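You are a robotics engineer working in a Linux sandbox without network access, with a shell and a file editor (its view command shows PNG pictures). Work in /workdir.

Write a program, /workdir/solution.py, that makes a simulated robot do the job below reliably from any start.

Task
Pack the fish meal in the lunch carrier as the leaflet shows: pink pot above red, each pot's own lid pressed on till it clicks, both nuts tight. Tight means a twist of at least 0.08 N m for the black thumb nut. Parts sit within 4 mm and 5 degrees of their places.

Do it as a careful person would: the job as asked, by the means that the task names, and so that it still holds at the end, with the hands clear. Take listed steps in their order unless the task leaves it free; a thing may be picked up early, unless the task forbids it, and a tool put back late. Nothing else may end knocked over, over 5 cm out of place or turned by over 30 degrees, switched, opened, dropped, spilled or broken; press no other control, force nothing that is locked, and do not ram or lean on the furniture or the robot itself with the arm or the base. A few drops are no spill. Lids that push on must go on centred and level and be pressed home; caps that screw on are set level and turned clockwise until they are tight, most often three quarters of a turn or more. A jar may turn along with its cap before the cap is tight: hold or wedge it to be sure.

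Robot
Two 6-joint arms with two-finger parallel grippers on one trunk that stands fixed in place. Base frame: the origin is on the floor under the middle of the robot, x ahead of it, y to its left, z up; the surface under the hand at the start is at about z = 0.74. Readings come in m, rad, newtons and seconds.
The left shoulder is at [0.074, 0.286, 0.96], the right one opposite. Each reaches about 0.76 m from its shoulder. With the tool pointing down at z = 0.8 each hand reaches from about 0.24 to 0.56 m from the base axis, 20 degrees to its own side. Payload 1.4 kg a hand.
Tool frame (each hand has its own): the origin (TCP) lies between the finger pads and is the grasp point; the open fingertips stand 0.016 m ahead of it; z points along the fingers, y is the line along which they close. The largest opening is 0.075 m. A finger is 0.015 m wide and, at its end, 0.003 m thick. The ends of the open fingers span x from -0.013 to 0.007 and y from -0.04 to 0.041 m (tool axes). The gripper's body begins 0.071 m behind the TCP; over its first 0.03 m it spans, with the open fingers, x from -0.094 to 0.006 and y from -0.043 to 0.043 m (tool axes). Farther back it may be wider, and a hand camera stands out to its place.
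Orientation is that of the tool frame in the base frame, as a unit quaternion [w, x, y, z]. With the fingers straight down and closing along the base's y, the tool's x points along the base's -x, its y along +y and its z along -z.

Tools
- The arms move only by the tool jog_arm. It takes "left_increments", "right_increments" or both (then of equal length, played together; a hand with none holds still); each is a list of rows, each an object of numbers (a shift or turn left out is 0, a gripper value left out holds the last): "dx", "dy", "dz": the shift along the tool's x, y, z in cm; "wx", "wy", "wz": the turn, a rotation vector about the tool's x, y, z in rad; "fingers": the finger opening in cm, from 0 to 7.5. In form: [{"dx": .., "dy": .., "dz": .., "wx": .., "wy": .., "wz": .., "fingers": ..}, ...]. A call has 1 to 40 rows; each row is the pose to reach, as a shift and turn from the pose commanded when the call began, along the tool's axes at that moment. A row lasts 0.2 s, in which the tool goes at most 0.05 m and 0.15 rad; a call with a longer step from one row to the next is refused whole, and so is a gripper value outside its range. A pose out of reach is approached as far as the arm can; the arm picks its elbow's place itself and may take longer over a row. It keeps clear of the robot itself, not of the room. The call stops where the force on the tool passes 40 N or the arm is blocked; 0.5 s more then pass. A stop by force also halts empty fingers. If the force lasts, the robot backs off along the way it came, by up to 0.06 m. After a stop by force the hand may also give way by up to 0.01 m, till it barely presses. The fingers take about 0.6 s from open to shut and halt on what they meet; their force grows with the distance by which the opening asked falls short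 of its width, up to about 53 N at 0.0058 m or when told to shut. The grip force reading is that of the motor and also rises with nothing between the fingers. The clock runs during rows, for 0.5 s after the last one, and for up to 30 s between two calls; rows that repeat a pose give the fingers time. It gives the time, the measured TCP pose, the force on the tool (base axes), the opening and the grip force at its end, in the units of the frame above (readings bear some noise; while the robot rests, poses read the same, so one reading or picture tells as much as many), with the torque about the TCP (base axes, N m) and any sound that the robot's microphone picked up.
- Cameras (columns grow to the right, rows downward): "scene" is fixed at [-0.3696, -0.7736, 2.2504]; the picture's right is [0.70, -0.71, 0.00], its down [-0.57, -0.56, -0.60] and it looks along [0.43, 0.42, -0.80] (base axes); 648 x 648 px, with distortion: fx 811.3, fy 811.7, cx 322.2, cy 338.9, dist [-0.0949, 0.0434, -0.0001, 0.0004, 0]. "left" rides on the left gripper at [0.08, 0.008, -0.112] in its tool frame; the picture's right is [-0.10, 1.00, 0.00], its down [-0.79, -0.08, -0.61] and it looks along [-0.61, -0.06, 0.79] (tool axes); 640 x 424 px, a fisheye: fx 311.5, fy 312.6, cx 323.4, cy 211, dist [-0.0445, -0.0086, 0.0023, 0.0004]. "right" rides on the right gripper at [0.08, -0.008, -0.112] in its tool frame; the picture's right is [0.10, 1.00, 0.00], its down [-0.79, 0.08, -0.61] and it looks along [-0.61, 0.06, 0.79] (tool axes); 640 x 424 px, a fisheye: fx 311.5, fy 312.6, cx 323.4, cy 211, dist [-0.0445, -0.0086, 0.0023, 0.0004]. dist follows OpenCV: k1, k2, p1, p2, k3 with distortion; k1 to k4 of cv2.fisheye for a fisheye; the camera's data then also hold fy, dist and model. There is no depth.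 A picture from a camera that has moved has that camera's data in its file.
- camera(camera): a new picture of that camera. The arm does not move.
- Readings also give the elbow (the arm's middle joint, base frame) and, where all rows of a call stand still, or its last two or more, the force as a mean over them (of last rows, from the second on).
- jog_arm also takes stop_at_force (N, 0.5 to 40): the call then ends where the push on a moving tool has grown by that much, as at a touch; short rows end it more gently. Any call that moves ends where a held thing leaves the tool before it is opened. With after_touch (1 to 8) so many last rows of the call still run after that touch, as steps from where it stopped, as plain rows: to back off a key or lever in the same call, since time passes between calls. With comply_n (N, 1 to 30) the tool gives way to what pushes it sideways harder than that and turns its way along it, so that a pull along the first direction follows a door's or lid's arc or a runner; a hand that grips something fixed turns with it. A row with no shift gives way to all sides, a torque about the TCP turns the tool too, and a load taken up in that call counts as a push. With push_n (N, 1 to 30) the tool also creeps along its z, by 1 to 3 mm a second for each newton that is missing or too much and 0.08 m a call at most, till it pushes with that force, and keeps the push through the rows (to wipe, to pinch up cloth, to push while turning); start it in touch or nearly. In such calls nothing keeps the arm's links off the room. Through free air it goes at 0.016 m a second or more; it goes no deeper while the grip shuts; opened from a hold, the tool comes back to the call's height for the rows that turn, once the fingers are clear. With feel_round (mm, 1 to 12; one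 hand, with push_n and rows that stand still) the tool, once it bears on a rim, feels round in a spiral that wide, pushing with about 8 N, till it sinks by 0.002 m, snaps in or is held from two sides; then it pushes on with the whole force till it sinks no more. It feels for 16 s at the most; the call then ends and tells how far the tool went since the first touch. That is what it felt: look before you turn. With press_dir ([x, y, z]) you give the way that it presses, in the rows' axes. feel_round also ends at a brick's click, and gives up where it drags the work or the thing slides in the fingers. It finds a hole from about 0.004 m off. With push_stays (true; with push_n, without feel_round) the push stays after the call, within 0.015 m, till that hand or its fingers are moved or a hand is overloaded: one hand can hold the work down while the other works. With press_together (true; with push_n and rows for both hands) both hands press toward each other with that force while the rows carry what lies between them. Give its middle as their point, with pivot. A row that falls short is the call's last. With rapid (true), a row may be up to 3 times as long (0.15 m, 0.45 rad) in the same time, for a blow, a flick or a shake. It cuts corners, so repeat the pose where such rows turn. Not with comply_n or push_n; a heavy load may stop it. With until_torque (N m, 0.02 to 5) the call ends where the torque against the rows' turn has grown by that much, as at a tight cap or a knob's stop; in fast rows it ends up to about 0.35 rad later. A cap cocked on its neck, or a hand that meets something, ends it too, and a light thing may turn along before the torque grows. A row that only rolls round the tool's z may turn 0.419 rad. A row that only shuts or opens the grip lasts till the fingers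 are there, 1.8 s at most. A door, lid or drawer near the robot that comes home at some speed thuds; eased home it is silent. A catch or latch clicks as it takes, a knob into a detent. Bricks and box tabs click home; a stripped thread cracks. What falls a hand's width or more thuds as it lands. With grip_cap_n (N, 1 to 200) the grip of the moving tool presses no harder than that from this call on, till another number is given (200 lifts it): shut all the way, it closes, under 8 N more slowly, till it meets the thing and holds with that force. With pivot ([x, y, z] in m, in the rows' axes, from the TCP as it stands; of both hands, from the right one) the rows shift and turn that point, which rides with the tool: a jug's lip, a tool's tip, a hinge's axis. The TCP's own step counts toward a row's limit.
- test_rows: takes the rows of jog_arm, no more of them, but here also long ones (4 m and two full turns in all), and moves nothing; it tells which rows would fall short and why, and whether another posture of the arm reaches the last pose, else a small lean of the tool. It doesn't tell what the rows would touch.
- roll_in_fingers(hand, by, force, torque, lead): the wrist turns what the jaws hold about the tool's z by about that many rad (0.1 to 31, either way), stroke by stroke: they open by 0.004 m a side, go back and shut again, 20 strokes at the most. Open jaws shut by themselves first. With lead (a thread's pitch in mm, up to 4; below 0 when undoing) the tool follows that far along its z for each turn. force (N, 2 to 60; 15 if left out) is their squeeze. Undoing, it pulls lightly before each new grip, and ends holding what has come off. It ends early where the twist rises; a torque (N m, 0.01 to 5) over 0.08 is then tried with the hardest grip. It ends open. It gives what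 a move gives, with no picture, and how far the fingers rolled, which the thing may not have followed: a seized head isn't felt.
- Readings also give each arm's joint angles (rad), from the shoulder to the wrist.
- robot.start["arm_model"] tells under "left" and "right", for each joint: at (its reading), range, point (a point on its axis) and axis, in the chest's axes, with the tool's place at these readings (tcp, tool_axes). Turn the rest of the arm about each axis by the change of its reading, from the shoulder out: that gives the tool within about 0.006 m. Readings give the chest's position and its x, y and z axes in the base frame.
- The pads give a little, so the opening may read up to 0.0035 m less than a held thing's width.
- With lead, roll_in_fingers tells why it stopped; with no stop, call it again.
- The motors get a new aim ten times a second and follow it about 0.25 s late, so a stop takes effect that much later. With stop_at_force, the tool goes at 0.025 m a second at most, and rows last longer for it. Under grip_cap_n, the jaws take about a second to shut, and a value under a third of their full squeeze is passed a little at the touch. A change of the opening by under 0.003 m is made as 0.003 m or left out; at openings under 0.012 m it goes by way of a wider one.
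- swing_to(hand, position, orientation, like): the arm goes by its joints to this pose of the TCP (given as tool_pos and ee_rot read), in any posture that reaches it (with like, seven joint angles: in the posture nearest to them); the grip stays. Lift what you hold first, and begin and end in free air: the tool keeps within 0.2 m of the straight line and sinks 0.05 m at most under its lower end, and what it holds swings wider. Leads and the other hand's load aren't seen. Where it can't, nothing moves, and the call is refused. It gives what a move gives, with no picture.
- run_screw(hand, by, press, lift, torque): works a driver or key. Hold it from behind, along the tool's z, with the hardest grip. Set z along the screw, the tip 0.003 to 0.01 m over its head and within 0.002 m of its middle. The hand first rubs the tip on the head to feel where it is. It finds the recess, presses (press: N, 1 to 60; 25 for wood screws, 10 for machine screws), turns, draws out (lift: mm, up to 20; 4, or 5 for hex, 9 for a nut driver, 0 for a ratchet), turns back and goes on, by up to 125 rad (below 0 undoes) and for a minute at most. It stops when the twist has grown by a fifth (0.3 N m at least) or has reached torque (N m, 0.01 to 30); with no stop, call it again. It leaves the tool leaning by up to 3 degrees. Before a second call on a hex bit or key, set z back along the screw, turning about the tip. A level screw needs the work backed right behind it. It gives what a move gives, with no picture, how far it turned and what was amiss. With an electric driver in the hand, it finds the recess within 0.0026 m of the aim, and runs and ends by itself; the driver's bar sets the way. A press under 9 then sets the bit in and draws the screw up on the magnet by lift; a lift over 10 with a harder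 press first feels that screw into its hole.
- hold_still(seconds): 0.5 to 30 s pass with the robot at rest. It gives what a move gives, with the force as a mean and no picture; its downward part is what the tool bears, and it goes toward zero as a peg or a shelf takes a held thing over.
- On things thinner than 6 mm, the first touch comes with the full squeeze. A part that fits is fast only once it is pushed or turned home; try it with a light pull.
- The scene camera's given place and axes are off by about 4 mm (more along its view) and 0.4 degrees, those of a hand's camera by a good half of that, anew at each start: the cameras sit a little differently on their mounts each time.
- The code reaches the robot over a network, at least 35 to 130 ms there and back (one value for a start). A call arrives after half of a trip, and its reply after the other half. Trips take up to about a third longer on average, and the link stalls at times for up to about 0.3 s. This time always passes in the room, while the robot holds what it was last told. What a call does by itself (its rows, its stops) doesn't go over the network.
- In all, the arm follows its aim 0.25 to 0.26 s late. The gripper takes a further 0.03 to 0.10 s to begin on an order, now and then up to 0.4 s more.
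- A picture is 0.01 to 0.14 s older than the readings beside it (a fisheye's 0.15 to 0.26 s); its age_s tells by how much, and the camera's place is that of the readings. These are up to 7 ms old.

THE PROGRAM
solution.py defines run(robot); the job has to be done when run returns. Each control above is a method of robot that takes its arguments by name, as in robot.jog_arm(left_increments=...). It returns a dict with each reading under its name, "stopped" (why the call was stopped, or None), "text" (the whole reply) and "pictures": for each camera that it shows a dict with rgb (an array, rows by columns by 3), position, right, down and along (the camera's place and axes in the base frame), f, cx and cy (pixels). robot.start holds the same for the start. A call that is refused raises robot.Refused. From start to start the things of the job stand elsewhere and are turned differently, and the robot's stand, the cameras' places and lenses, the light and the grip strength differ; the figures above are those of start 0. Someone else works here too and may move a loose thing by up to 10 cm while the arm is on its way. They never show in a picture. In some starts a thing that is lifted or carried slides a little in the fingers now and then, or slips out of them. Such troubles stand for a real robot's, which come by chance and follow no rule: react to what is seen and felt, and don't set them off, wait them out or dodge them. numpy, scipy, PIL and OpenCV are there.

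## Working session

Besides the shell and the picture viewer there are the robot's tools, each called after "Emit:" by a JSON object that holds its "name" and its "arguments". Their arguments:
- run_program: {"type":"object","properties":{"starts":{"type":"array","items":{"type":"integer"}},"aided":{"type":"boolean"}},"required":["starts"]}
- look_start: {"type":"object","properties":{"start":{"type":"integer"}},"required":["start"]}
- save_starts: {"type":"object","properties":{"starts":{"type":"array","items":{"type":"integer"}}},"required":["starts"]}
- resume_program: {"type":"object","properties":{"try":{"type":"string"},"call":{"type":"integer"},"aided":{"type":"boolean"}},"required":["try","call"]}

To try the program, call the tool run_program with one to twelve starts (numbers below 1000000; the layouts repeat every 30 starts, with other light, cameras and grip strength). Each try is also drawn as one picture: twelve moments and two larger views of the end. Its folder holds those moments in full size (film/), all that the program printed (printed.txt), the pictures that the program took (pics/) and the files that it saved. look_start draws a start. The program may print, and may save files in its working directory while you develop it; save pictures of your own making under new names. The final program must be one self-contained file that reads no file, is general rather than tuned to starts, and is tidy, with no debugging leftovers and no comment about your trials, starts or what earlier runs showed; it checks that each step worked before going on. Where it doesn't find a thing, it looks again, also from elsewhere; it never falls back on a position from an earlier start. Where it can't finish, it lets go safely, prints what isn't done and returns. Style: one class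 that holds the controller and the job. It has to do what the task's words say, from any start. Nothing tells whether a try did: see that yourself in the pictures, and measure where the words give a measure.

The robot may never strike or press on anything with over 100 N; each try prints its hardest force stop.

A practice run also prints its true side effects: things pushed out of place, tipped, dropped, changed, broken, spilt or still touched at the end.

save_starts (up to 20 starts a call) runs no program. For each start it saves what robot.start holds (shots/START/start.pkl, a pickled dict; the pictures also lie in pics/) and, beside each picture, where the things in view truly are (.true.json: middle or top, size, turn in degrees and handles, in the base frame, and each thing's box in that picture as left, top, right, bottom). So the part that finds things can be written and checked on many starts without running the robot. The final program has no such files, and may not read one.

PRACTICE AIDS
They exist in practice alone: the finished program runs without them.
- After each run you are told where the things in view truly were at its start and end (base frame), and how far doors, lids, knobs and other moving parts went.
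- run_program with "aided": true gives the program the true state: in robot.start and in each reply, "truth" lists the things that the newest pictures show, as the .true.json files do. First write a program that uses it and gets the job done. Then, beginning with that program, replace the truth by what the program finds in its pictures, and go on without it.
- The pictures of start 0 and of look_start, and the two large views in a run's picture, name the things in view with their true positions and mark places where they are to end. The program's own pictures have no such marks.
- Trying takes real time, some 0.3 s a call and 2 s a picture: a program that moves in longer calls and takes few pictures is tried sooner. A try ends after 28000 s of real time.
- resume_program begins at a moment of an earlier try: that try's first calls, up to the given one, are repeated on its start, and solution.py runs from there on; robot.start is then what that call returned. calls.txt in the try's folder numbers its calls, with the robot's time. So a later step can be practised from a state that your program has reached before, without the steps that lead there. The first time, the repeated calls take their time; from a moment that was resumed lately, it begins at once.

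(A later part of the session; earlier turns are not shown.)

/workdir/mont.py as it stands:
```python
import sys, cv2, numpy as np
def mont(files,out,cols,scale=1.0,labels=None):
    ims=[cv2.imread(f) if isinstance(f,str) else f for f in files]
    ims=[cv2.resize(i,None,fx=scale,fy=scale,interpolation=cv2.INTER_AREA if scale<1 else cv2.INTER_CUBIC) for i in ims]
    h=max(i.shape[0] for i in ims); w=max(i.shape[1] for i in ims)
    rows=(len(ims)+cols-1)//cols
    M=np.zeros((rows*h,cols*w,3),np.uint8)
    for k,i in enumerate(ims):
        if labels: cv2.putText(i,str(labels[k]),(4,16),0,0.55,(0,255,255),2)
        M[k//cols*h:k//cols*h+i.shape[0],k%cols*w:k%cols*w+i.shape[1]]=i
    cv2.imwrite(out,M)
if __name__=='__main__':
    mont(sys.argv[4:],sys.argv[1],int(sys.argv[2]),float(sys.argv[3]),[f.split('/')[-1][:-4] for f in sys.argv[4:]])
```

View /workdir/tmp/sc0.png

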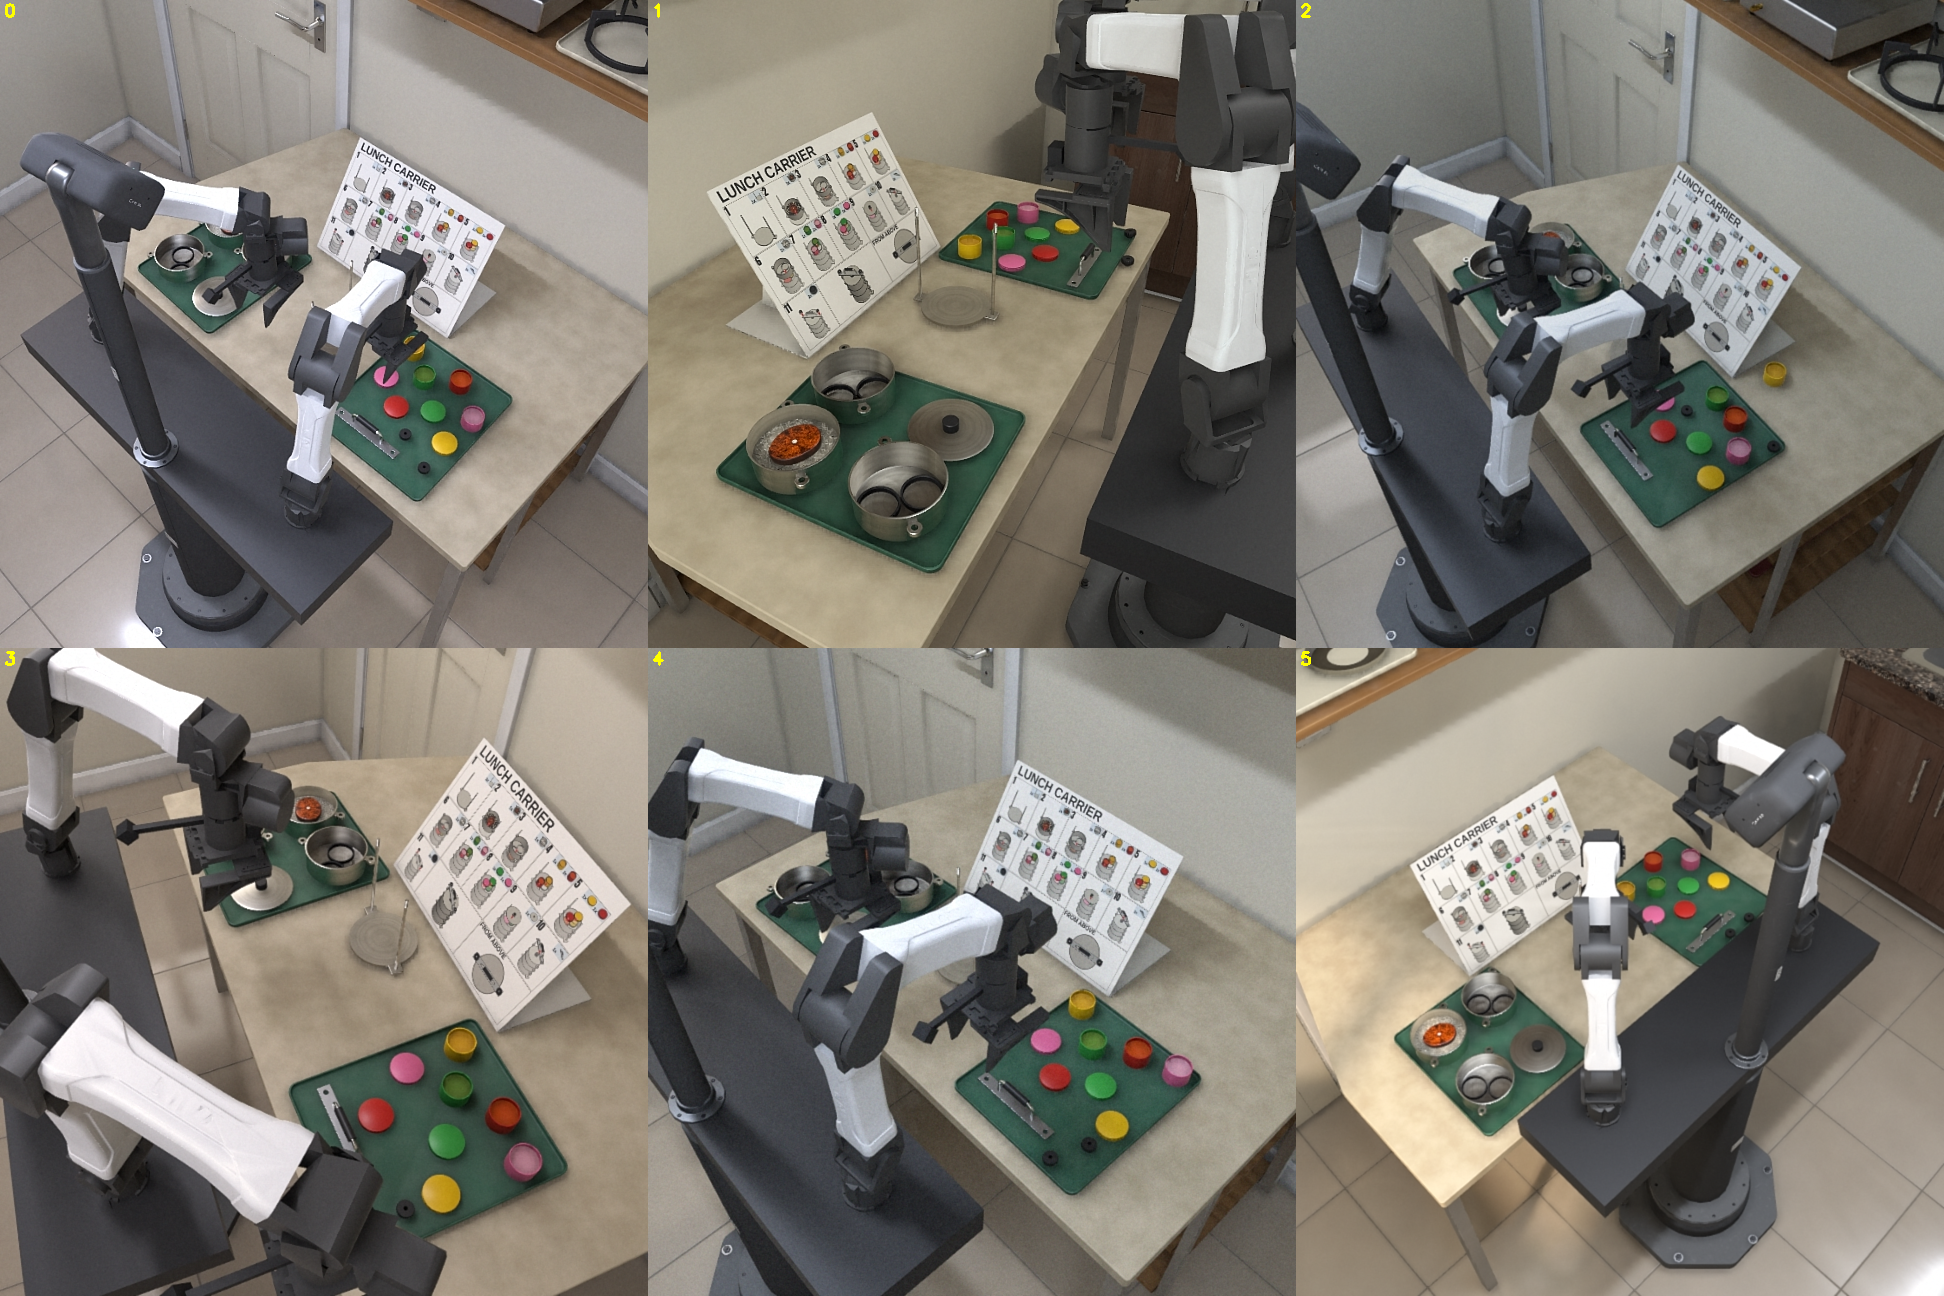

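```bash
cd /workdir; cat > kin.py <<'E'
import numpy as np, pickle
from scipy.spatial.transform import Rotation as Rot
def rv(v): return Rot.from_rotvec(v).as_matrix()
def poe(m,q):
    R=np.eye(3); p=np.zeros(3); out=[]
    for a,pt,ax,qq in zip(m['at'],m['point'],m['axis'],q):
        ax=np.array(ax,float); pt=np.array(pt)
        out.append((R@pt+p,R@ax))
        if not ax.any(): continue
        Ri=rv(ax/np.linalg.norm(ax)*(qq-a)); p=R@(pt-Ri@pt)+p; R=R@Ri
    return R@np.array(m['tcp'])+p, R@np.array(m['tool_axes']).T, out
if __name__=='__main__':
    np.set_printoptions(precision=4,suppress=True,linewidth=200)
    for s in ['left','right']:
      for i in [0,1,3,14,15]:
        d=pickle.load(open(f'shots/{i}/start.pkl','rb'))
        m=d['arm_model'][s]
        p,R,o=poe(m,[0,0,0,np.pi/2,0,np.pi/2,0])
        print(s,i,p,R.round(3).tolist(),d['chest position'])
        if i in(0,3): 
            for a in o: print('   ',a[0],a[1])
E
python kin.py
```

```text
left 0 [0.5653 0.3    0.2799] [[-0.0, 0.0, 1.0], [-0.0, 1.0, -0.0], [-1.0, -0.0, -0.0]] [-0.0001, -0.0002, 0.96]
    [ 0.06    0.3    -0.0409] [ 0.  0. -1.]
    [0.08 0.3  0.  ] [-0.  1.  0.]
    [0.08 0.3  0.  ] [0. 0. 0.]
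    [0.08  0.3   0.264] [-0.  1. -0.]
    [0.3251 0.3    0.324 ] [-0.  1. -0.]
    [0.3991 0.3    0.3634] [0.0001 0.     1.    ]
    [0.4344 0.3    0.3239] [-1.  0.  0.]
left 1 [0.5653 0.3    0.2801] [[0.0, -0.0, 1.0], [0.0, 1.0, -0.0], [-1.0, 0.0, 0.0]] [0.0001, 0.0001, 0.9601]
left 3 [0.5654 0.3    0.2799] [[-0.0, 0.0, 1.0], [-0.0, 1.0, -0.0], [-1.0, -0.0, -0.0]] [0.0, -0.0, 0.96]
    [ 0.06    0.3    -0.0409] [ 0.  0. -1.]
    [0.08   0.2999 0.    ] [0.0001 1.     0.    ]
    [0.08   0.2999 0.    ] [0. 0. 0.]
    [0.08  0.3   0.264] [0.0001 1.     0.    ]
    [0.325 0.3   0.324] [ 0.0001  1.     -0.    ]
    [0.399  0.3    0.3635] [0.     0.0001 1.    ]
    [0.4343 0.3    0.3239] [-1.      0.      0.0001]
left 14 [0.5653 0.3    0.2799] [[-0.0, -0.0, 1.0], [0.0, 1.0, 0.0], [-1.0, 0.0, -0.0]] [-0.0001, -0.0, 0.96]
left 15 [0.5653 0.3    0.2801] [[-0.0, 0.0, 1.0], [0.0, 1.0, -0.0], [-1.0, 0.0, 0.0]] [0.0001, 0.0001, 0.96]
right 0 [ 0.5653 -0.3     0.28  ] [[-0.0, -0.0, 1.0], [0.0, 1.0, 0.0], [-1.0, 0.0, -0.0]] [-0.0001, -0.0002, 0.96]
    [ 0.06   -0.3    -0.0409] [0. 0. 1.]
    [ 0.08 -0.3   0.  ] [-0.0001  1.      0.    ]
    [ 0.08 -0.3   0.  ] [0. 0. 0.]
    [ 0.08  -0.3    0.264] [-0.0001  1.      0.    ]
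    [ 0.325 -0.3    0.324] [-0.0001  1.      0.    ]
    [ 0.399  -0.3     0.3634] [-0. -0. -1.]
    [ 0.4343 -0.2999  0.324 ] [ 1.      0.0001 -0.    ]
right 1 [ 0.5653 -0.2999  0.2799] [[-0.0, -0.0, 1.0], [0.0, 1.0, 0.0], [-1.0, 0.0, -0.0]] [0.0001, 0.0001, 0.9601]
right 3 [ 0.5653 -0.2999  0.28  ] [[0.0, -0.0, 1.0], [0.0, 1.0, 0.0], [-1.0, 0.0, 0.0]] [0.0, -0.0, 0.96]
    [ 0.06   -0.3    -0.0409] [0. 0. 1.]
    [ 0.08   -0.2999 -0.    ] [-0.  1.  0.]
    [ 0.08   -0.2999 -0.    ] [0. 0. 0.]
    [ 0.08  -0.3    0.264] [-0.  1. -0.]
    [ 0.325  -0.2999  0.324 ] [-0.  1. -0.]
    [ 0.399  -0.3     0.3635] [ 0.      0.0001 -1.    ]
    [ 0.4343 -0.3     0.324 ] [1.     0.0001 0.0001]
right 14 [ 0.5653 -0.3     0.2799] [[-0.0, -0.0, 1.0], [0.0, 1.0, 0.0], [-1.0, -0.0, -0.0]] [-0.0001, -0.0, 0.96]
right 15 [ 0.5654 -0.3     0.2799] [[-0.0, -0.0, 1.0], [-0.0, 1.0, 0.0], [-1.0, 0.0, -0.0]] [0.0001, 0.0001, 0.96]
```

```bash
cd /workdir; cat > kin.py <<'E'
import numpy as np
from scipy.spatial.transform import Rotation as Rot
def rv(v): return Rot.from_rotvec(v).as_matrix()
def Rx(a): return rv([a,0,0])
def Ry(a): return rv([0,a,0])
def Rz(a): return rv([0,0,a])
def q2R(q): return Rot.from_quat([q[1],q[2],q[3],q[0]]).as_matrix()
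def R2q(R):
    q=Rot.from_matrix(R).as_quat(); return [float(q[3]),float(q[0]),float(q[1]),float(q[2])]
DOWN=np.diag([-1.,1,-1])
def tool_R(az,pitch,roll=0): return Rz(az)@Ry(-pitch)@DOWN@Rz(roll)
SG={'left':1,'right':-1}
LO=np.array([-2.583,-1.536,0.035,-1.536,0.035,-2.059]);HI=np.array([3.019,2.059,3.054,1.536,3.107,2.059])
def fk(side,q,full=False):
    s=SG[side]
    p=np.array([0.06,0.3*s,0.96]); R=Rz(-s*q[0]); P=[p];A=[np.array([0,0,-s*1.])]
    p=p+R@[0.02,0,0]; P.append(p);A.append(R[:,1]); R=R@Ry(q[1])
    p=p+R@[0,0,0.264]; P.append(p);A.append(R[:,1]); R=R@Ry(q[2]-np.pi/2)
    p=p+R@[0.245,0,0.06]; P.append(p);A.append(R[:,1]); R=R@Ry(q[3])
    p=p+R@[0.074,0,0]; P.append(p);A.append(s*R[:,2]); R=R@Rz(s*(q[4]-np.pi/2))
    P.append(p);A.append(-s*R[:,0]); R=R@Rx(-s*q[5])
    p=p+R@[0.1663,0,-0.044]; R=R@Ry(np.pi/2)
    return (p,R,np.array(P),np.array(A)) if full else (p,R)
def ik(side,p,R):
    s=SG[side]
    w=p-R@[0.044,0,0.1663]-[0.06,0.3*s,0.96]
    az=np.arctan2(w[1],w[0]); M=Rz(-az)@R@Ry(-np.pi/2)
    z=M[:,0]; yaw=np.arcsin(np.clip(z[1],-1,1)); pit=np.arctan2(-z[2],z[0])
    if pit<-1.6: pit+=2*np.pi
    N=(Ry(pit)@Rz(yaw)).T@M; roll=np.arctan2(N[2,1],N[1,1])
    r=np.hypot(w[0],w[1])-0.02-0.074*np.cos(pit); h=w[2]+0.074*np.sin(pit)
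    a,b=0.264,np.hypot(0.245,0.06); d=np.hypot(r,h)
    c=(d*d-a*a-b*b)/(2*a*b)
    if abs(c)>1: return None
    e=np.arccos(c); q2=np.arctan2(r,h)-np.arctan2(b*np.sin(e),a+b*np.cos(e)); q3=e+np.arctan2(0.06,0.245)
    return np.array([-s*az,q2,q3,pit-q2-q3+np.pi/2,np.pi/2+s*yaw,-s*roll])
def margin(q):
    if q is None: return -1
    return min((q-LO).min(),(HI-q).min(),q[2]-0.24-0.2)
if __name__=='__main__':
    import pickle
    np.set_printoptions(precision=4,suppress=True,linewidth=200)
    for s in ['left','right']:
      for i in [0,1,3,14,15]:
        d=pickle.load(open(f'shots/{i}/start.pkl','rb')); m=d['arm_model'][s]
        q=np.delete(m['at'],2); p,R=fk(s,q)
        print(p-m['tcp'],np.abs(R.T-m['tool_axes']).max(),ik(s,p,R)-q, p-d[s+'_tool_pos'],np.delete(d[s+'_joint angles'],2)-q)
E
python kin.py
cat > solution.py <<'E'
import sys,time,os
sys.path.insert(0,'/workdir')
from kin import *
def run(robot):
    print(os.getcwd(),[a for a in dir(robot) if not a.startswith('_')])
    t=time.time()
    def sw(h,p,R):
        print(h,p,margin(ik(h,np.array(p),R)))
        r=robot.swing_to(hand=h,position=list(map(float,p)),orientation=R2q(R)); print(r['text'],list(r.keys()),time.time()-t); return r
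    r=robot.jog_arm(left_increments=[{'dz':-1},{'dz':-2}]); print(r['text'],list(r.keys()),list(r['pictures'].keys()),time.time()-t)
    sw('right',[0.3,-0.3,0.98],tool_R(0,0))
    sw('left',[0.45,0.05,1.06],tool_R(-0.2,0.5))
    r=robot.camera(camera='left'); print(r['text'],list(r.keys()),time.time()-t)
    sw('left',[0.52,0.1,1.04],tool_R(-0.1,0.55))
    r=robot.camera(camera='left')
    sw('left',[0.52,-0.03,1.04],tool_R(-0.2,0.55))
    r=robot.camera(camera='left')
    sw('left',[0.5,0.33,0.9],tool_R(0,0))
    r=robot.camera(camera='left')
    sw('left',[0.4,0.35,0.9],tool_R(0,0))
    r=robot.camera(camera='left')
    sw('right',[0.42,-0.05,0.96],tool_R(0.6,0))
    r=robot.camera(camera='right')
    sw('right',[0.36,-0.26,0.82],tool_R(0,0))
    r=robot.camera(camera='right')
    r=robot.camera(camera='scene')
    print(time.time()-t)
E
```

```text
[-0.   -0.    0.96] 8.863010907222317e-05 [ 0.  0.  0. -0.  0.  0.] [-0.0002  0.0001 -0.0001] [0.0009 0.0012 0.0007 0.0006 0.0007 0.0007]
[-0.    0.    0.96] 0.00014457279818520623 [ 0. -0.  0. -0.  0.  0.] [-0.      0.0001  0.0001] [-0.0006 -0.0001 -0.0007 -0.      0.0001 -0.0001]
[0.   0.   0.96] 7.238255682379298e-05 [ 0. -0.  0. -0.  0.  0.] [ 0.0002 -0.0001 -0.0001] [-0.      0.0009 -0.0007  0.0004  0.0005 -0.0006]
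[ 0.0001 -0.      0.96  ] 0.00011350639445982871 [-0. -0.  0.  0.  0. -0.] [ 0.0003 -0.0001 -0.    ] [-0.0009 -0.0002 -0.001   0.0003  0.0003 -0.0003]
[-0.    0.    0.96] 7.681283698216315e-05 [ 0. -0.  0.  0.  0.  0.] [-0.0001  0.0001  0.    ] [-0.0009 -0.     -0.0005 -0.0006 -0.0002 -0.0006]
[-0.    0.    0.96] 4.836432189690709e-05 [ 0. -0.  0. -0.  0.  0.] [ 0.0001 -0.0001  0.    ] [-0.0001  0.0007  0.0006  0.0005  0.      0.0004]
[ 0.0001 -0.      0.96  ] 8.701099828416041e-05 [ 0. -0.  0.  0.  0.  0.] [-0.      0.0001  0.    ] [-0.0006  0.001   0.0001 -0.0001 -0.0003  0.0011]
[-0.0001 -0.      0.96  ] 8.823376121650526e-05 [-0. -0.  0. -0.  0. -0.] [-0.0007 -0.0002 -0.    ] [-0.0001 -0.     -0.0008  0.0005  0.0009 -0.0011]
[-0.   -0.    0.96] 0.00011518129209004812 [ 0. -0.  0.  0.  0.  0.] [-0.0002 -0.0001 -0.    ] [ 0.0001 -0.0009  0.0008 -0.0004  0.0004  0.0006]
[ 0.0001 -0.      0.96  ] 0.00010850026092077704 [ 0. -0.  0. -0.  0.  0.] [ 0.0001  0.0001 -0.0001] [-0.0002 -0.0001 -0.0006 -0.0001  0.0005 -0.0002]
```

Emit:
{"name": "run_program", "arguments": {"starts": [0], "aided": true}}

```text
start 0: the program crashed; ended at 5 s after 7 calls; force stops 0; side effects: none; picture: runs/003_start0/film.png
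truly, at the start (base frame, m): carrier frame middle [0.461, 0.009, 0.833], turned -172.0 degrees; rice tier middle [0.511, 0.416, 0.769], turned -47.0 degrees; cup tier middle [0.507, 0.274, 0.769], turned -47.0 degrees; cup tier middle [0.351, 0.421, 0.769], turned -47.0 degrees; red dip pot middle [0.55, -0.298, 0.76], turned -89.0 degrees; yellow dip pot middle [0.547, -0.165, 0.76], turned -89.0 degrees; pink dip pot middle [0.494, -0.377, 0.76], turned -122.0 degrees; green dip pot middle [0.504, -0.233, 0.76], turned -89.0 degrees; round carrier cover middle [0.347, 0.279, 0.754], turned -92.0 degrees; carrier handle middle [0.319, -0.231, 0.765], turned -89.0 degrees; red dip lid middle [0.409, -0.235, 0.749], turned -89.0 degrees; yellow dip lid middle [0.412, -0.368, 0.749], turned -89.0 degrees; pink dip lid middle [0.452, -0.167, 0.749], turned -89.0 degrees; green dip lid middle [0.455, -0.3, 0.749], turned -89.0 degrees; black thumb nut middle [0.335, -0.375, 0.751], turned 131.0 degrees; black thumb nut middle [0.368, -0.295, 0.751], turned -72.0 degrees
truly, at the end (base frame, m): carrier frame middle [0.461, 0.009, 0.833], turned -172.0 degrees; rice tier middle [0.511, 0.416, 0.769], turned -47.0 degrees; cup tier middle [0.507, 0.274, 0.769], turned -47.0 degrees; cup tier middle [0.351, 0.421, 0.769], turned -47.0 degrees; red dip pot middle [0.55, -0.298, 0.76], turned -89.0 degrees; yellow dip pot middle [0.547, -0.165, 0.76], turned -89.0 degrees; pink dip pot middle [0.494, -0.377, 0.76], turned -122.0 degrees; green dip pot middle [0.504, -0.233, 0.76], turned -89.0 degrees; round carrier cover middle [0.347, 0.279, 0.754], turned -92.0 degrees; carrier handle middle [0.319, -0.231, 0.765], turned -89.0 degrees; red dip lid middle [0.409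, -0.235, 0.749], turned -89.0 degrees; yellow dip lid middle [0.412, -0.368, 0.749], turned -89.0 degrees; pink dip lid middle [0.452, -0.167, 0.749], turned -89.0 degrees; green dip lid middle [0.455, -0.3, 0.749], turned -89.0 degrees; black thumb nut middle [0.335, -0.375, 0.751], turned 131.0 degrees; black thumb nut middle [0.368, -0.295, 0.751], turned -72.0 degrees
1.0, 0.0, 0.0], [0.0, 1.0, 0.0], [0.0, 0.0, 1.0]] ['stopped', 'text', 't', 'left_tool_pos', 'left_ee_rot', 'left_ft_force', 'left_ft_torque', 'left_gripper_width', 'left_grasp_force', 'left_joint angles', 'left_elbow', 'right_tool_pos', 'right_ee_rot', 'right_ft_force', 'right_ft_torque', 'right_gripper_width', 'right_grasp_force', 'right_joint angles', 'right_elbow', 'chest position', 'chest axes', 'truth', 'pictures'] 1.8210523128509521
taken ['stopped', 'text', 'taken', 'truth', 'pictures'] 3.727864980697632
left [0.52, 0.1, 1.04] 0.24340714475065978
t: 4.5
left_tool_pos: [0.5189, 0.1018, 1.0406]
left_ee_rot: [0.269, 0.047, 0.962, -0.013]
left_ft_force: [2.7, -1.9, 2.0]
left_ft_torque: [0.03, 0.07, 0.07]
left_gripper_width: 0.0752
left_grasp_force: 0.1
left_joint angles: [0.442, 0.691, 0.0, 0.684, 1.246, 1.747, 0.297]
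left_elbow: [0.23, 0.2199, 1.163]
right_tool_pos: [0.3022, -0.2996, 0.9785]
right_ee_rot: [-0.001, 0.0, 1.0, -0.002]
right_ft_force: [0.1, 0.1, 0.5]
right_ft_torque: [0.01, 0.04, 0.01]
right_gripper_width: 0.0752
right_grasp_force: 0.1
right_joint angles: [0.003, 0.054, 0.0, 1.775, 1.314, 1.574, 0.003]
right_elbow: [0.094, -0.3001, 1.2239]
chest position: [-0.0001, -0.0002, 0.96]
chest axes: [[1.0, 0.0, 0.0], [0.0, 1.0, 0.0], [0.0, 0.0, 1.0]] ['stopped', 'text', 't', 'left_tool_pos', 'left_ee_rot', 'left_ft_force', 'left_ft_torque', 'left_gripper_width', 'left_grasp_force', 'left_joint angles', 'left_elbow', 'right_tool_pos', 'right_ee_rot', 'right_ft_force', 'right_ft_torque', 'right_gripper_width', 'right_grasp_force', 'right_joint angles', 'right_elbow', 'chest position', 'chest axes', 'truth', 'pictures'] 4.250364065170288
left [0.52, -0.03, 1.04] -1
Traceback (most recent call last):
  File "solution.py", line 16, in run
    sw('left',[0.52,-0.03,1.04],tool_R(-0.2,0.55))
    ~~^^^^^^^^^^^^^^^^^^^^^^^^^^^^^^^^^^^^^^^^^^^^
  File "solution.py", line 9, in sw
    r=robot.swing_to(hand=h,position=list(map(float,p)),orientation=R2q(R)); print(r['text'],list(r.keys()),time.time()-t); return r
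Refused: it found no way there; nothing moved
```

```bash
cd /workdir; ls runs/003_start0 runs/003_start0/pics runs/003_start0/film; head -c 2500 runs/003_start0/printed.txt; cat runs/003_start0/calls.txt | cut -c1-300
```

```text
runs/003_start0:
calls.txt
film
film.png
pics
printed.txt
solution.py

runs/003_start0/film:
00_0s.png
01_0s.png
02_0s.png
03_0s.png
04_0s.png
05_0s.png
06_5s.png
07_5s.png
08_5s.png
09_5s.png
10_5s.png
11_5s.png

runs/003_start0/pics:
000_left.json
000_left.png
000_right.json
000_right.png
000_scene.json
000_scene.png
004_left.json
004_left.png
006_left.json
006_left.png
/workdir/runs/003_start0 ['Refused', 'start']
t: 1.0
left_tool_pos: [0.2679, 0.0512, 0.9853]
left_ee_rot: [0.0, 0.002, 1.0, -0.005]
left_ft_force: [-0.5, 1.0, -1.4]
left_ft_torque: [0.01, -0.03, 0.01]
left_gripper_width: 0.0752
left_grasp_force: 0.0
left_joint angles: [0.775, 0.311, 0.0, 1.443, 1.381, 1.564, 0.771]
left_elbow: [0.132, 0.229, 1.211]
right_tool_pos: [0.3326, -0.2132, 0.9652]
right_ee_rot: [0.002, 0.001, 1.0, 0.004]
right_ft_force: [1.1, 0.2, 0.5]
right_ft_torque: [0.0, -0.02, 0.0]
right_gripper_width: 0.0752
right_grasp_force: 0.0
right_joint angles: [0.264, 0.211, 0.0, 1.651, 1.276, 1.564, 0.265]
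right_elbow: [0.1329, -0.28, 1.218]
left joints allow a turn about the tool's z of: [2.967, -1.222]
chest position: [-0.0001, -0.0002, 0.96]
chest axes: [[1.0, 0.0, 0.0], [0.0, 1.0, 0.0], [0.0, 0.0, 1.0]] ['stopped', 'text', 't', 'left_tool_pos', 'left_ee_rot', 'left_ft_force', 'left_ft_torque', 'left_gripper_width', 'left_grasp_force', 'left_joint angles', 'left_elbow', 'right_tool_pos', 'right_ee_rot', 'right_ft_force', 'right_ft_torque', 'right_gripper_width', 'right_grasp_force', 'right_joint angles', 'right_elbow', "left joints allow a turn about the tool's z of", 'chest position', 'chest axes', 'truth', 'pictures'] [] 0.5570755004882812
right [0.3, -0.3, 0.98] 0.21900060395043686
t: 2.0
left_tool_pos: [0.2676, 0.0508, 0.9853]
left_ee_rot: [0.0, 0.003, 1.0, -0.005]
left_ft_force: [-0.5, -0.1, 0.1]
left_ft_torque: [-0.02, 0.01, -0.01]
left_gripper_width: 0.0752
left_grasp_force: 0.1
left_joint angles: [0.777, 0.311, 0.0, 1.443, 1.379, 1.564, 0.771]
left_elbow: [0.132, 0.229, 1.211]
right_tool_pos: [0.3023, -0.2999, 0.9788]
right_ee_rot: [-0.001, 0.001, 1.0, -0.002]
right_ft_force: [3.1, -0.4, 1.3]
right_ft_torque: [-0.02, -0.01, -0.04]
right_gripper_width: 0.0752
right_grasp_force: 0.2
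right_joint angles: [0.002, 0.054, 0.0, 1.775, 1.314, 1.574, 0.003]
right_elbow: [0.094, -0.3001, 1.2239]
chest position: [-0.0001, -0.0002, 0.96]
chest axes: [[1.0, 0.0, 0.0], [0.0, 1.0, 0.0], [0.0, 0.0, 1.0]] ['stopped', 'text', 't', 'left_tool_pos', 'left_ee_rot', 'left_ft_force', 'left_ft_torque', 'left_gripper_width', 'left_grasp_force', 'left_joint angles', 'left_elbow', 'right_tool_pos', 'right_ee_rot', 'right_ft_force', 'right_ft_torque', 'right_gripper_width', 'right_grasp_force', 'right_joint angles', 'right_elbow', 'chest position', 'chest axes', 'truth', 'pictures'] 1.1340022087097168
left [0.45, 0.05, 1.06] 0.20271601611345758
t: 3.4
left_tool_pos: [1 1.0 s jog_arm
2 2.0 s swing_to
3 3.4 s swing_to
4 3.5 s camera
5 4.5 s swing_to
6 4.6 s camera
```

```bash
cd /workdir; cat > solution.py <<'E'
import sys,time,os
sys.path.insert(0,'/workdir')
from kin import *
def run(robot):
    def sw(h,p,R,pic=True):
        m=margin(ik(h,np.array(p),R)); print(h,p,round(m,2))
        if m<-0.1: return
        r=robot.swing_to(hand=h,position=list(map(float,p)),orientation=R2q(R))
        if pic: robot.hold_still(seconds=0.5); robot.camera(camera=h)
    sw('right',[0.3,-0.3,0.98],tool_R(0,0),False)
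    sw('left',[0.50,0.05,1.02],tool_R(-0.2,0.5))
    sw('left',[0.57,0.12,1.0],tool_R(-0.1,0.55))
    sw('left',[0.58,0.12,0.92],tool_R(-0.1,0.7))
    sw('left',[0.46,0.33,0.96],tool_R(0,0),False)
    sw('left',[0.5,0.33,0.86],tool_R(0,0))
    sw('left',[0.38,0.35,0.86],tool_R(0,0))
    sw('right',[0.55,-0.08,0.99],tool_R(0.1,0.55))
    sw('right',[0.56,-0.1,0.9],tool_R(0.1,0.7))
    sw('right',[0.36,-0.26,0.92],tool_R(0,0),False)
    sw('right',[0.34,-0.26,0.82],tool_R(0,0))
    sw('right',[0.49,-0.26,0.82],tool_R(0,0))
    sw('right',[0.38,-0.2,0.96],tool_R(0.6,0),False)
    sw('right',[0.41,-0.06,0.94],tool_R(0.9,0.1))
E
```

```text
(no output)
```

Emit:
{"name": "run_program", "arguments": {"starts": [0]}}

```text
start 0: the program ran to its end; ended at 31 s after 34 calls; force stops 0; side effects: none; picture: runs/004_start0/film.png
truly, at the start (base frame, m): carrier frame middle [0.461, 0.009, 0.833], turned -172.0 degrees; rice tier middle [0.511, 0.416, 0.769], turned -47.0 degrees; cup tier middle [0.507, 0.274, 0.769], turned -47.0 degrees; cup tier middle [0.351, 0.421, 0.769], turned -47.0 degrees; red dip pot middle [0.55, -0.298, 0.76], turned -89.0 degrees; yellow dip pot middle [0.547, -0.165, 0.76], turned -89.0 degrees; pink dip pot middle [0.494, -0.377, 0.76], turned -122.0 degrees; green dip pot middle [0.504, -0.233, 0.76], turned -89.0 degrees; round carrier cover middle [0.347, 0.279, 0.754], turned -92.0 degrees; carrier handle middle [0.319, -0.231, 0.765], turned -89.0 degrees; red dip lid middle [0.409, -0.235, 0.749], turned -89.0 degrees; yellow dip lid middle [0.412, -0.368, 0.749], turned -89.0 degrees; pink dip lid middle [0.452, -0.167, 0.749], turned -89.0 degrees; green dip lid middle [0.455, -0.3, 0.749], turned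 -89.0 degrees; black thumb nut middle [0.335, -0.375, 0.751], turned 131.0 degrees; black thumb nut middle [0.368, -0.295, 0.751], turned -72.0 degrees
truly, at the end (base frame, m): carrier frame middle [0.461, 0.009, 0.833], turned -172.0 degrees; rice tier middle [0.511, 0.416, 0.769], turned -47.0 degrees; cup tier middle [0.507, 0.274, 0.769], turned -47.0 degrees; cup tier middle [0.351, 0.421, 0.769], turned -47.0 degrees; red dip pot middle [0.55, -0.298, 0.76], turned -89.0 degrees; yellow dip pot middle [0.547, -0.165, 0.76], turned -89.0 degrees; pink dip pot middle [0.494, -0.377, 0.76], turned -122.0 degrees; green dip pot middle [0.504, -0.233, 0.76], turned -89.0 degrees; round carrier cover middle [0.347, 0.279, 0.754], turned -92.0 degrees; carrier handle middle [0.319, -0.231, 0.765], turned -89.0 degrees; red dip lid middle [0.409, -0.235, 0.749], turned -89.0 degrees; yellow dip lid middle [0.412, -0.368, 0.749], turned -89.0 degrees; pink dip lid middle [0.452, -0.167, 0.749], turned -89.0 degrees; green dip lid middle [0.455, -0.3, 0.749], turned -89.0 degrees; black thumb nut middle [0.335, -0.375, 0.751], turned 131.0 degrees; black thumb nut middle [0.368, -0.295, 0.751], turned -72.0 degrees
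right [0.3, -0.3, 0.98] 0.22
left [0.5, 0.05, 1.02] 0.19
left [0.57, 0.12, 1.0] 0.07
left [0.58, 0.12, 0.92] 0.85
left [0.46, 0.33, 0.96] 0.03
left [0.5, 0.33, 0.86] 0.27
left [0.38, 0.35, 0.86] 0.6
right [0.55, -0.08, 0.99] 0.22
right [0.56, -0.1, 0.9] 0.97
right [0.36, -0.26, 0.92] 0.41
right [0.34, -0.26, 0.82] 0.81
right [0.49, -0.26, 0.82] 0.44
right [0.38, -0.2, 0.96] 0.21
right [0.41, -0.06, 0.94] 0.21
```

```bash
cd /workdir; ls runs/004_start0/pics/*.png; python - <<'E'
from mont import mont
import glob,cv2
f=sorted(glob.glob('runs/004_start0/pics/*.png'))[3:]
ims=[cv2.imread(x)[::-1,::-1].copy() for x in f]
mont(ims,'tmp/a.png',3,1.0,[x[-13:] for x in f])
E
```

```text
runs/004_start0/pics/000_left.png
runs/004_start0/pics/000_right.png
runs/004_start0/pics/000_scene.png
runs/004_start0/pics/004_left.png
runs/004_start0/pics/008_left.png
runs/004_start0/pics/011_left.png
runs/004_start0/pics/016_left.png
runs/004_start0/pics/019_left.png
runs/004_start0/pics/023_right.png
runs/004_start0/pics/026_right.png
runs/004_start0/pics/031_right.png
runs/004_start0/pics/034_right.png
runs/004_start0/pics/039_right.png
```

View /workdir/tmp/a.png

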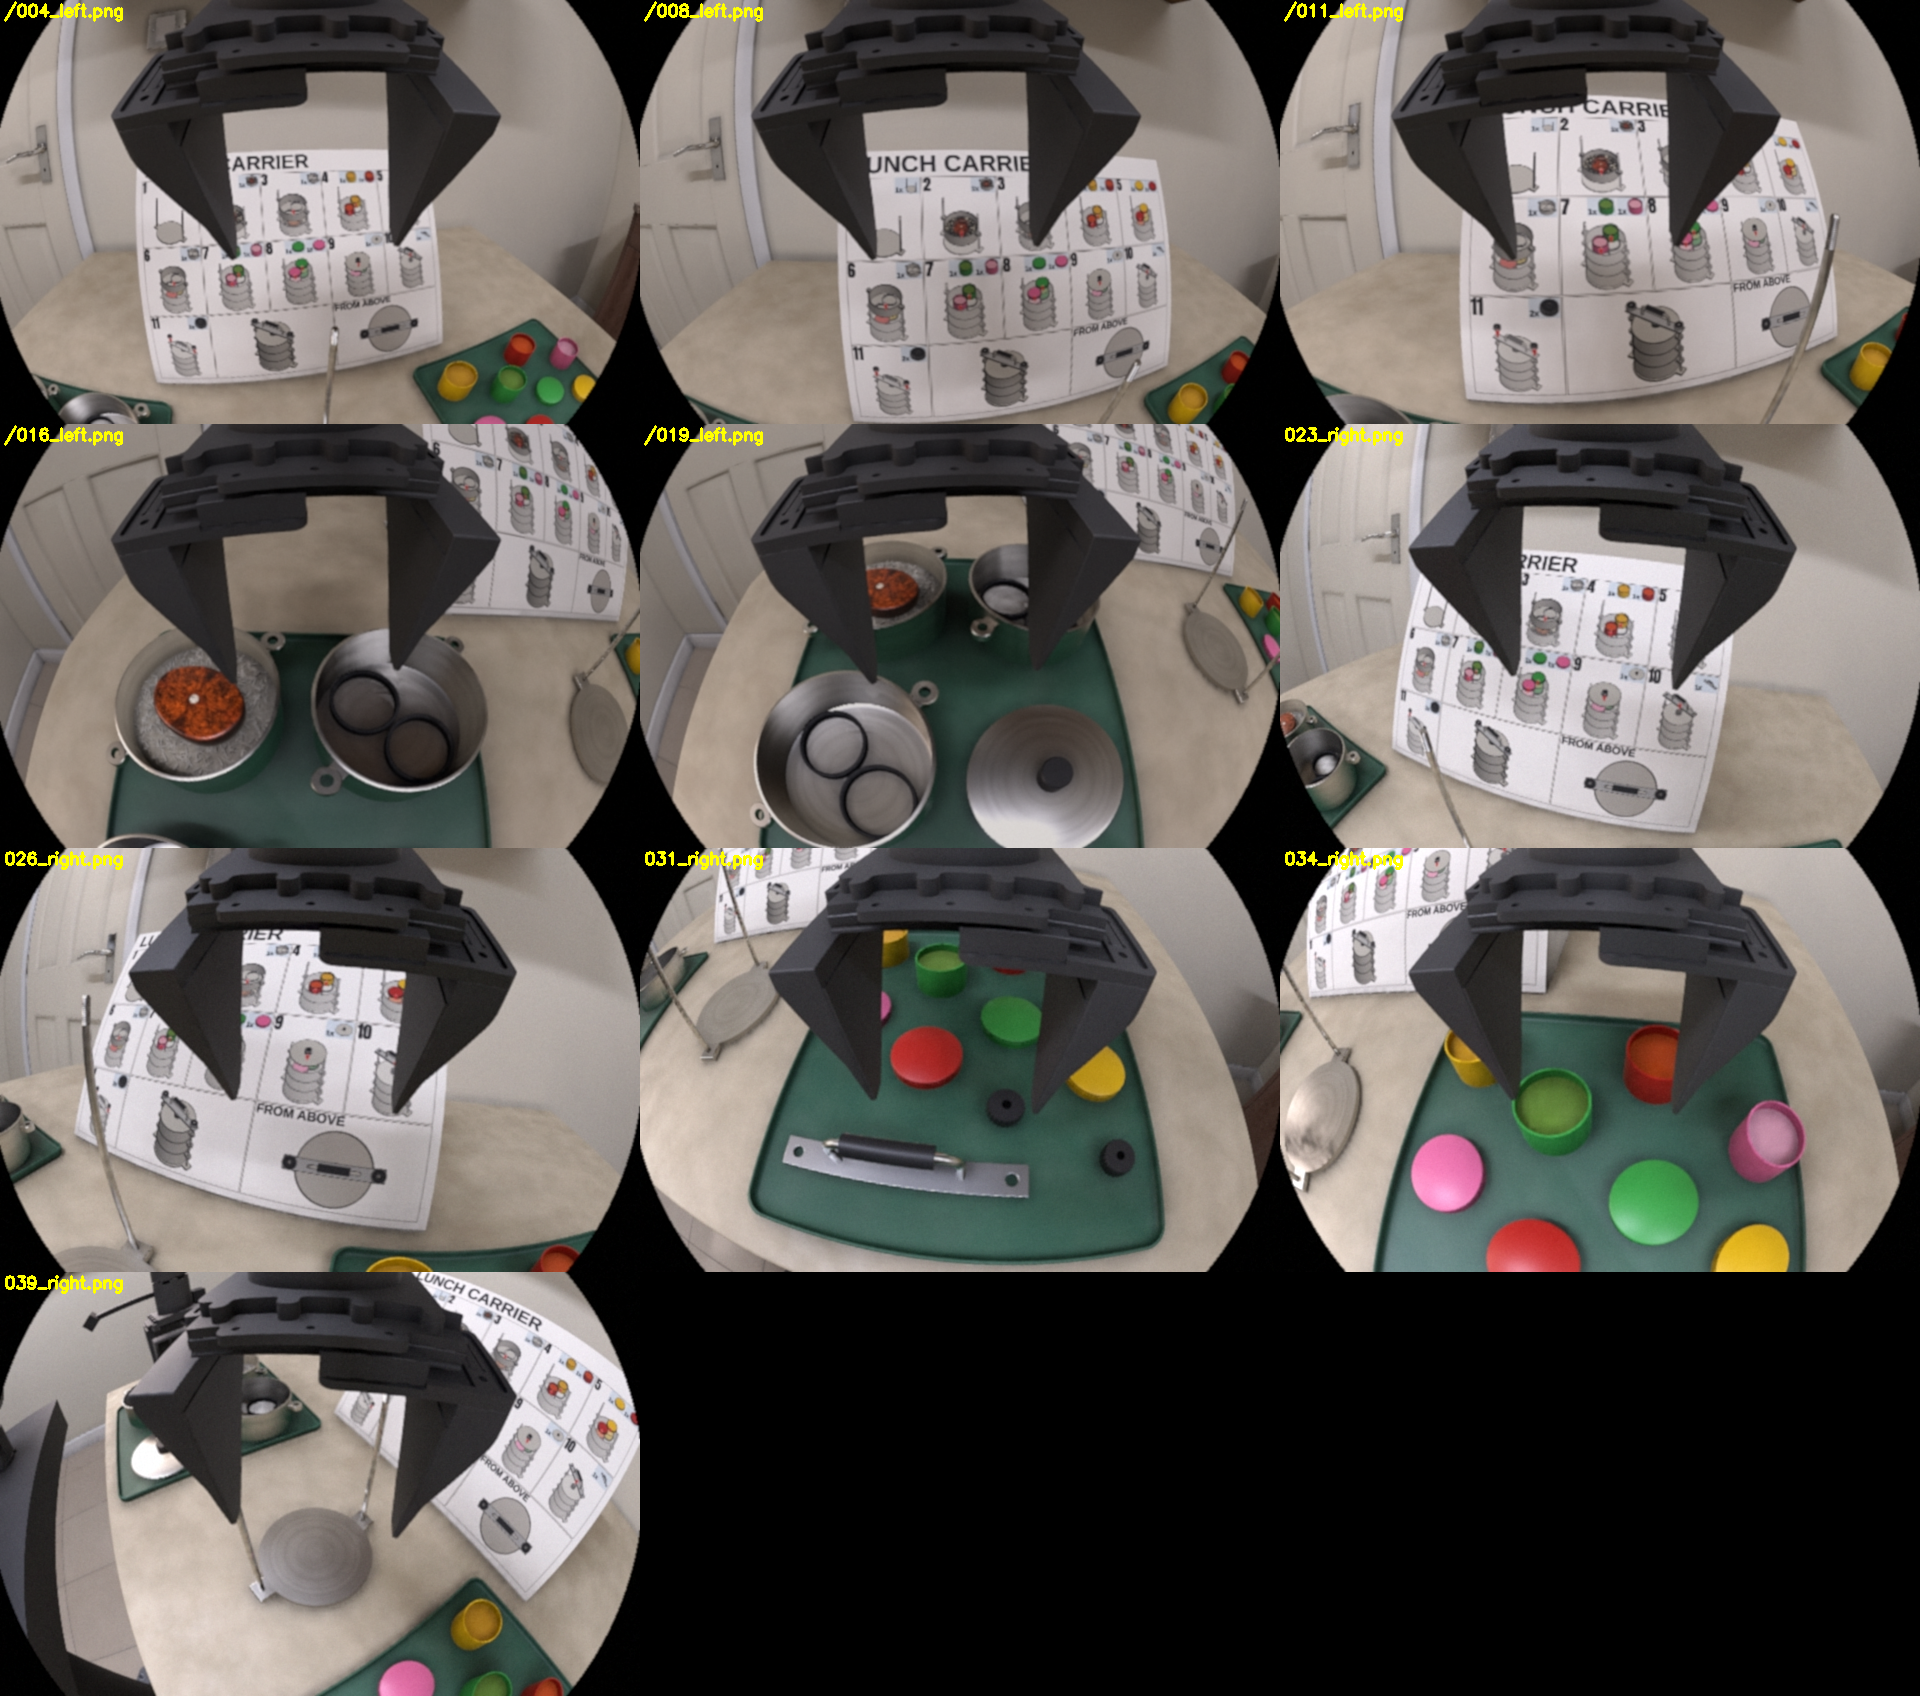

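```bash
cd /workdir; python - <<'E'
from mont import mont
import glob,cv2
def L(n,x0,y0,x1,y1,s): 
    return cv2.resize(cv2.imread(f'runs/004_start0/pics/{n}.png')[::-1,::-1][y0:y1,x0:x1].copy(),None,fx=s,fy=s,interpolation=cv2.INTER_LANCZOS4)
ims=[L('011_left',180,110,560,400,2.5),L('026_right',80,80,460,390,2.5),L('016_left',100,180,520,400,2.3),L('019_left',100,220,520,424,2.3),L('031_right',120,200,520,370,2.4),L('039_right',200,100,440,340,2.4)]
mont(ims,'tmp/a.png',2,1.0)
E
```

```text
(no output)
```

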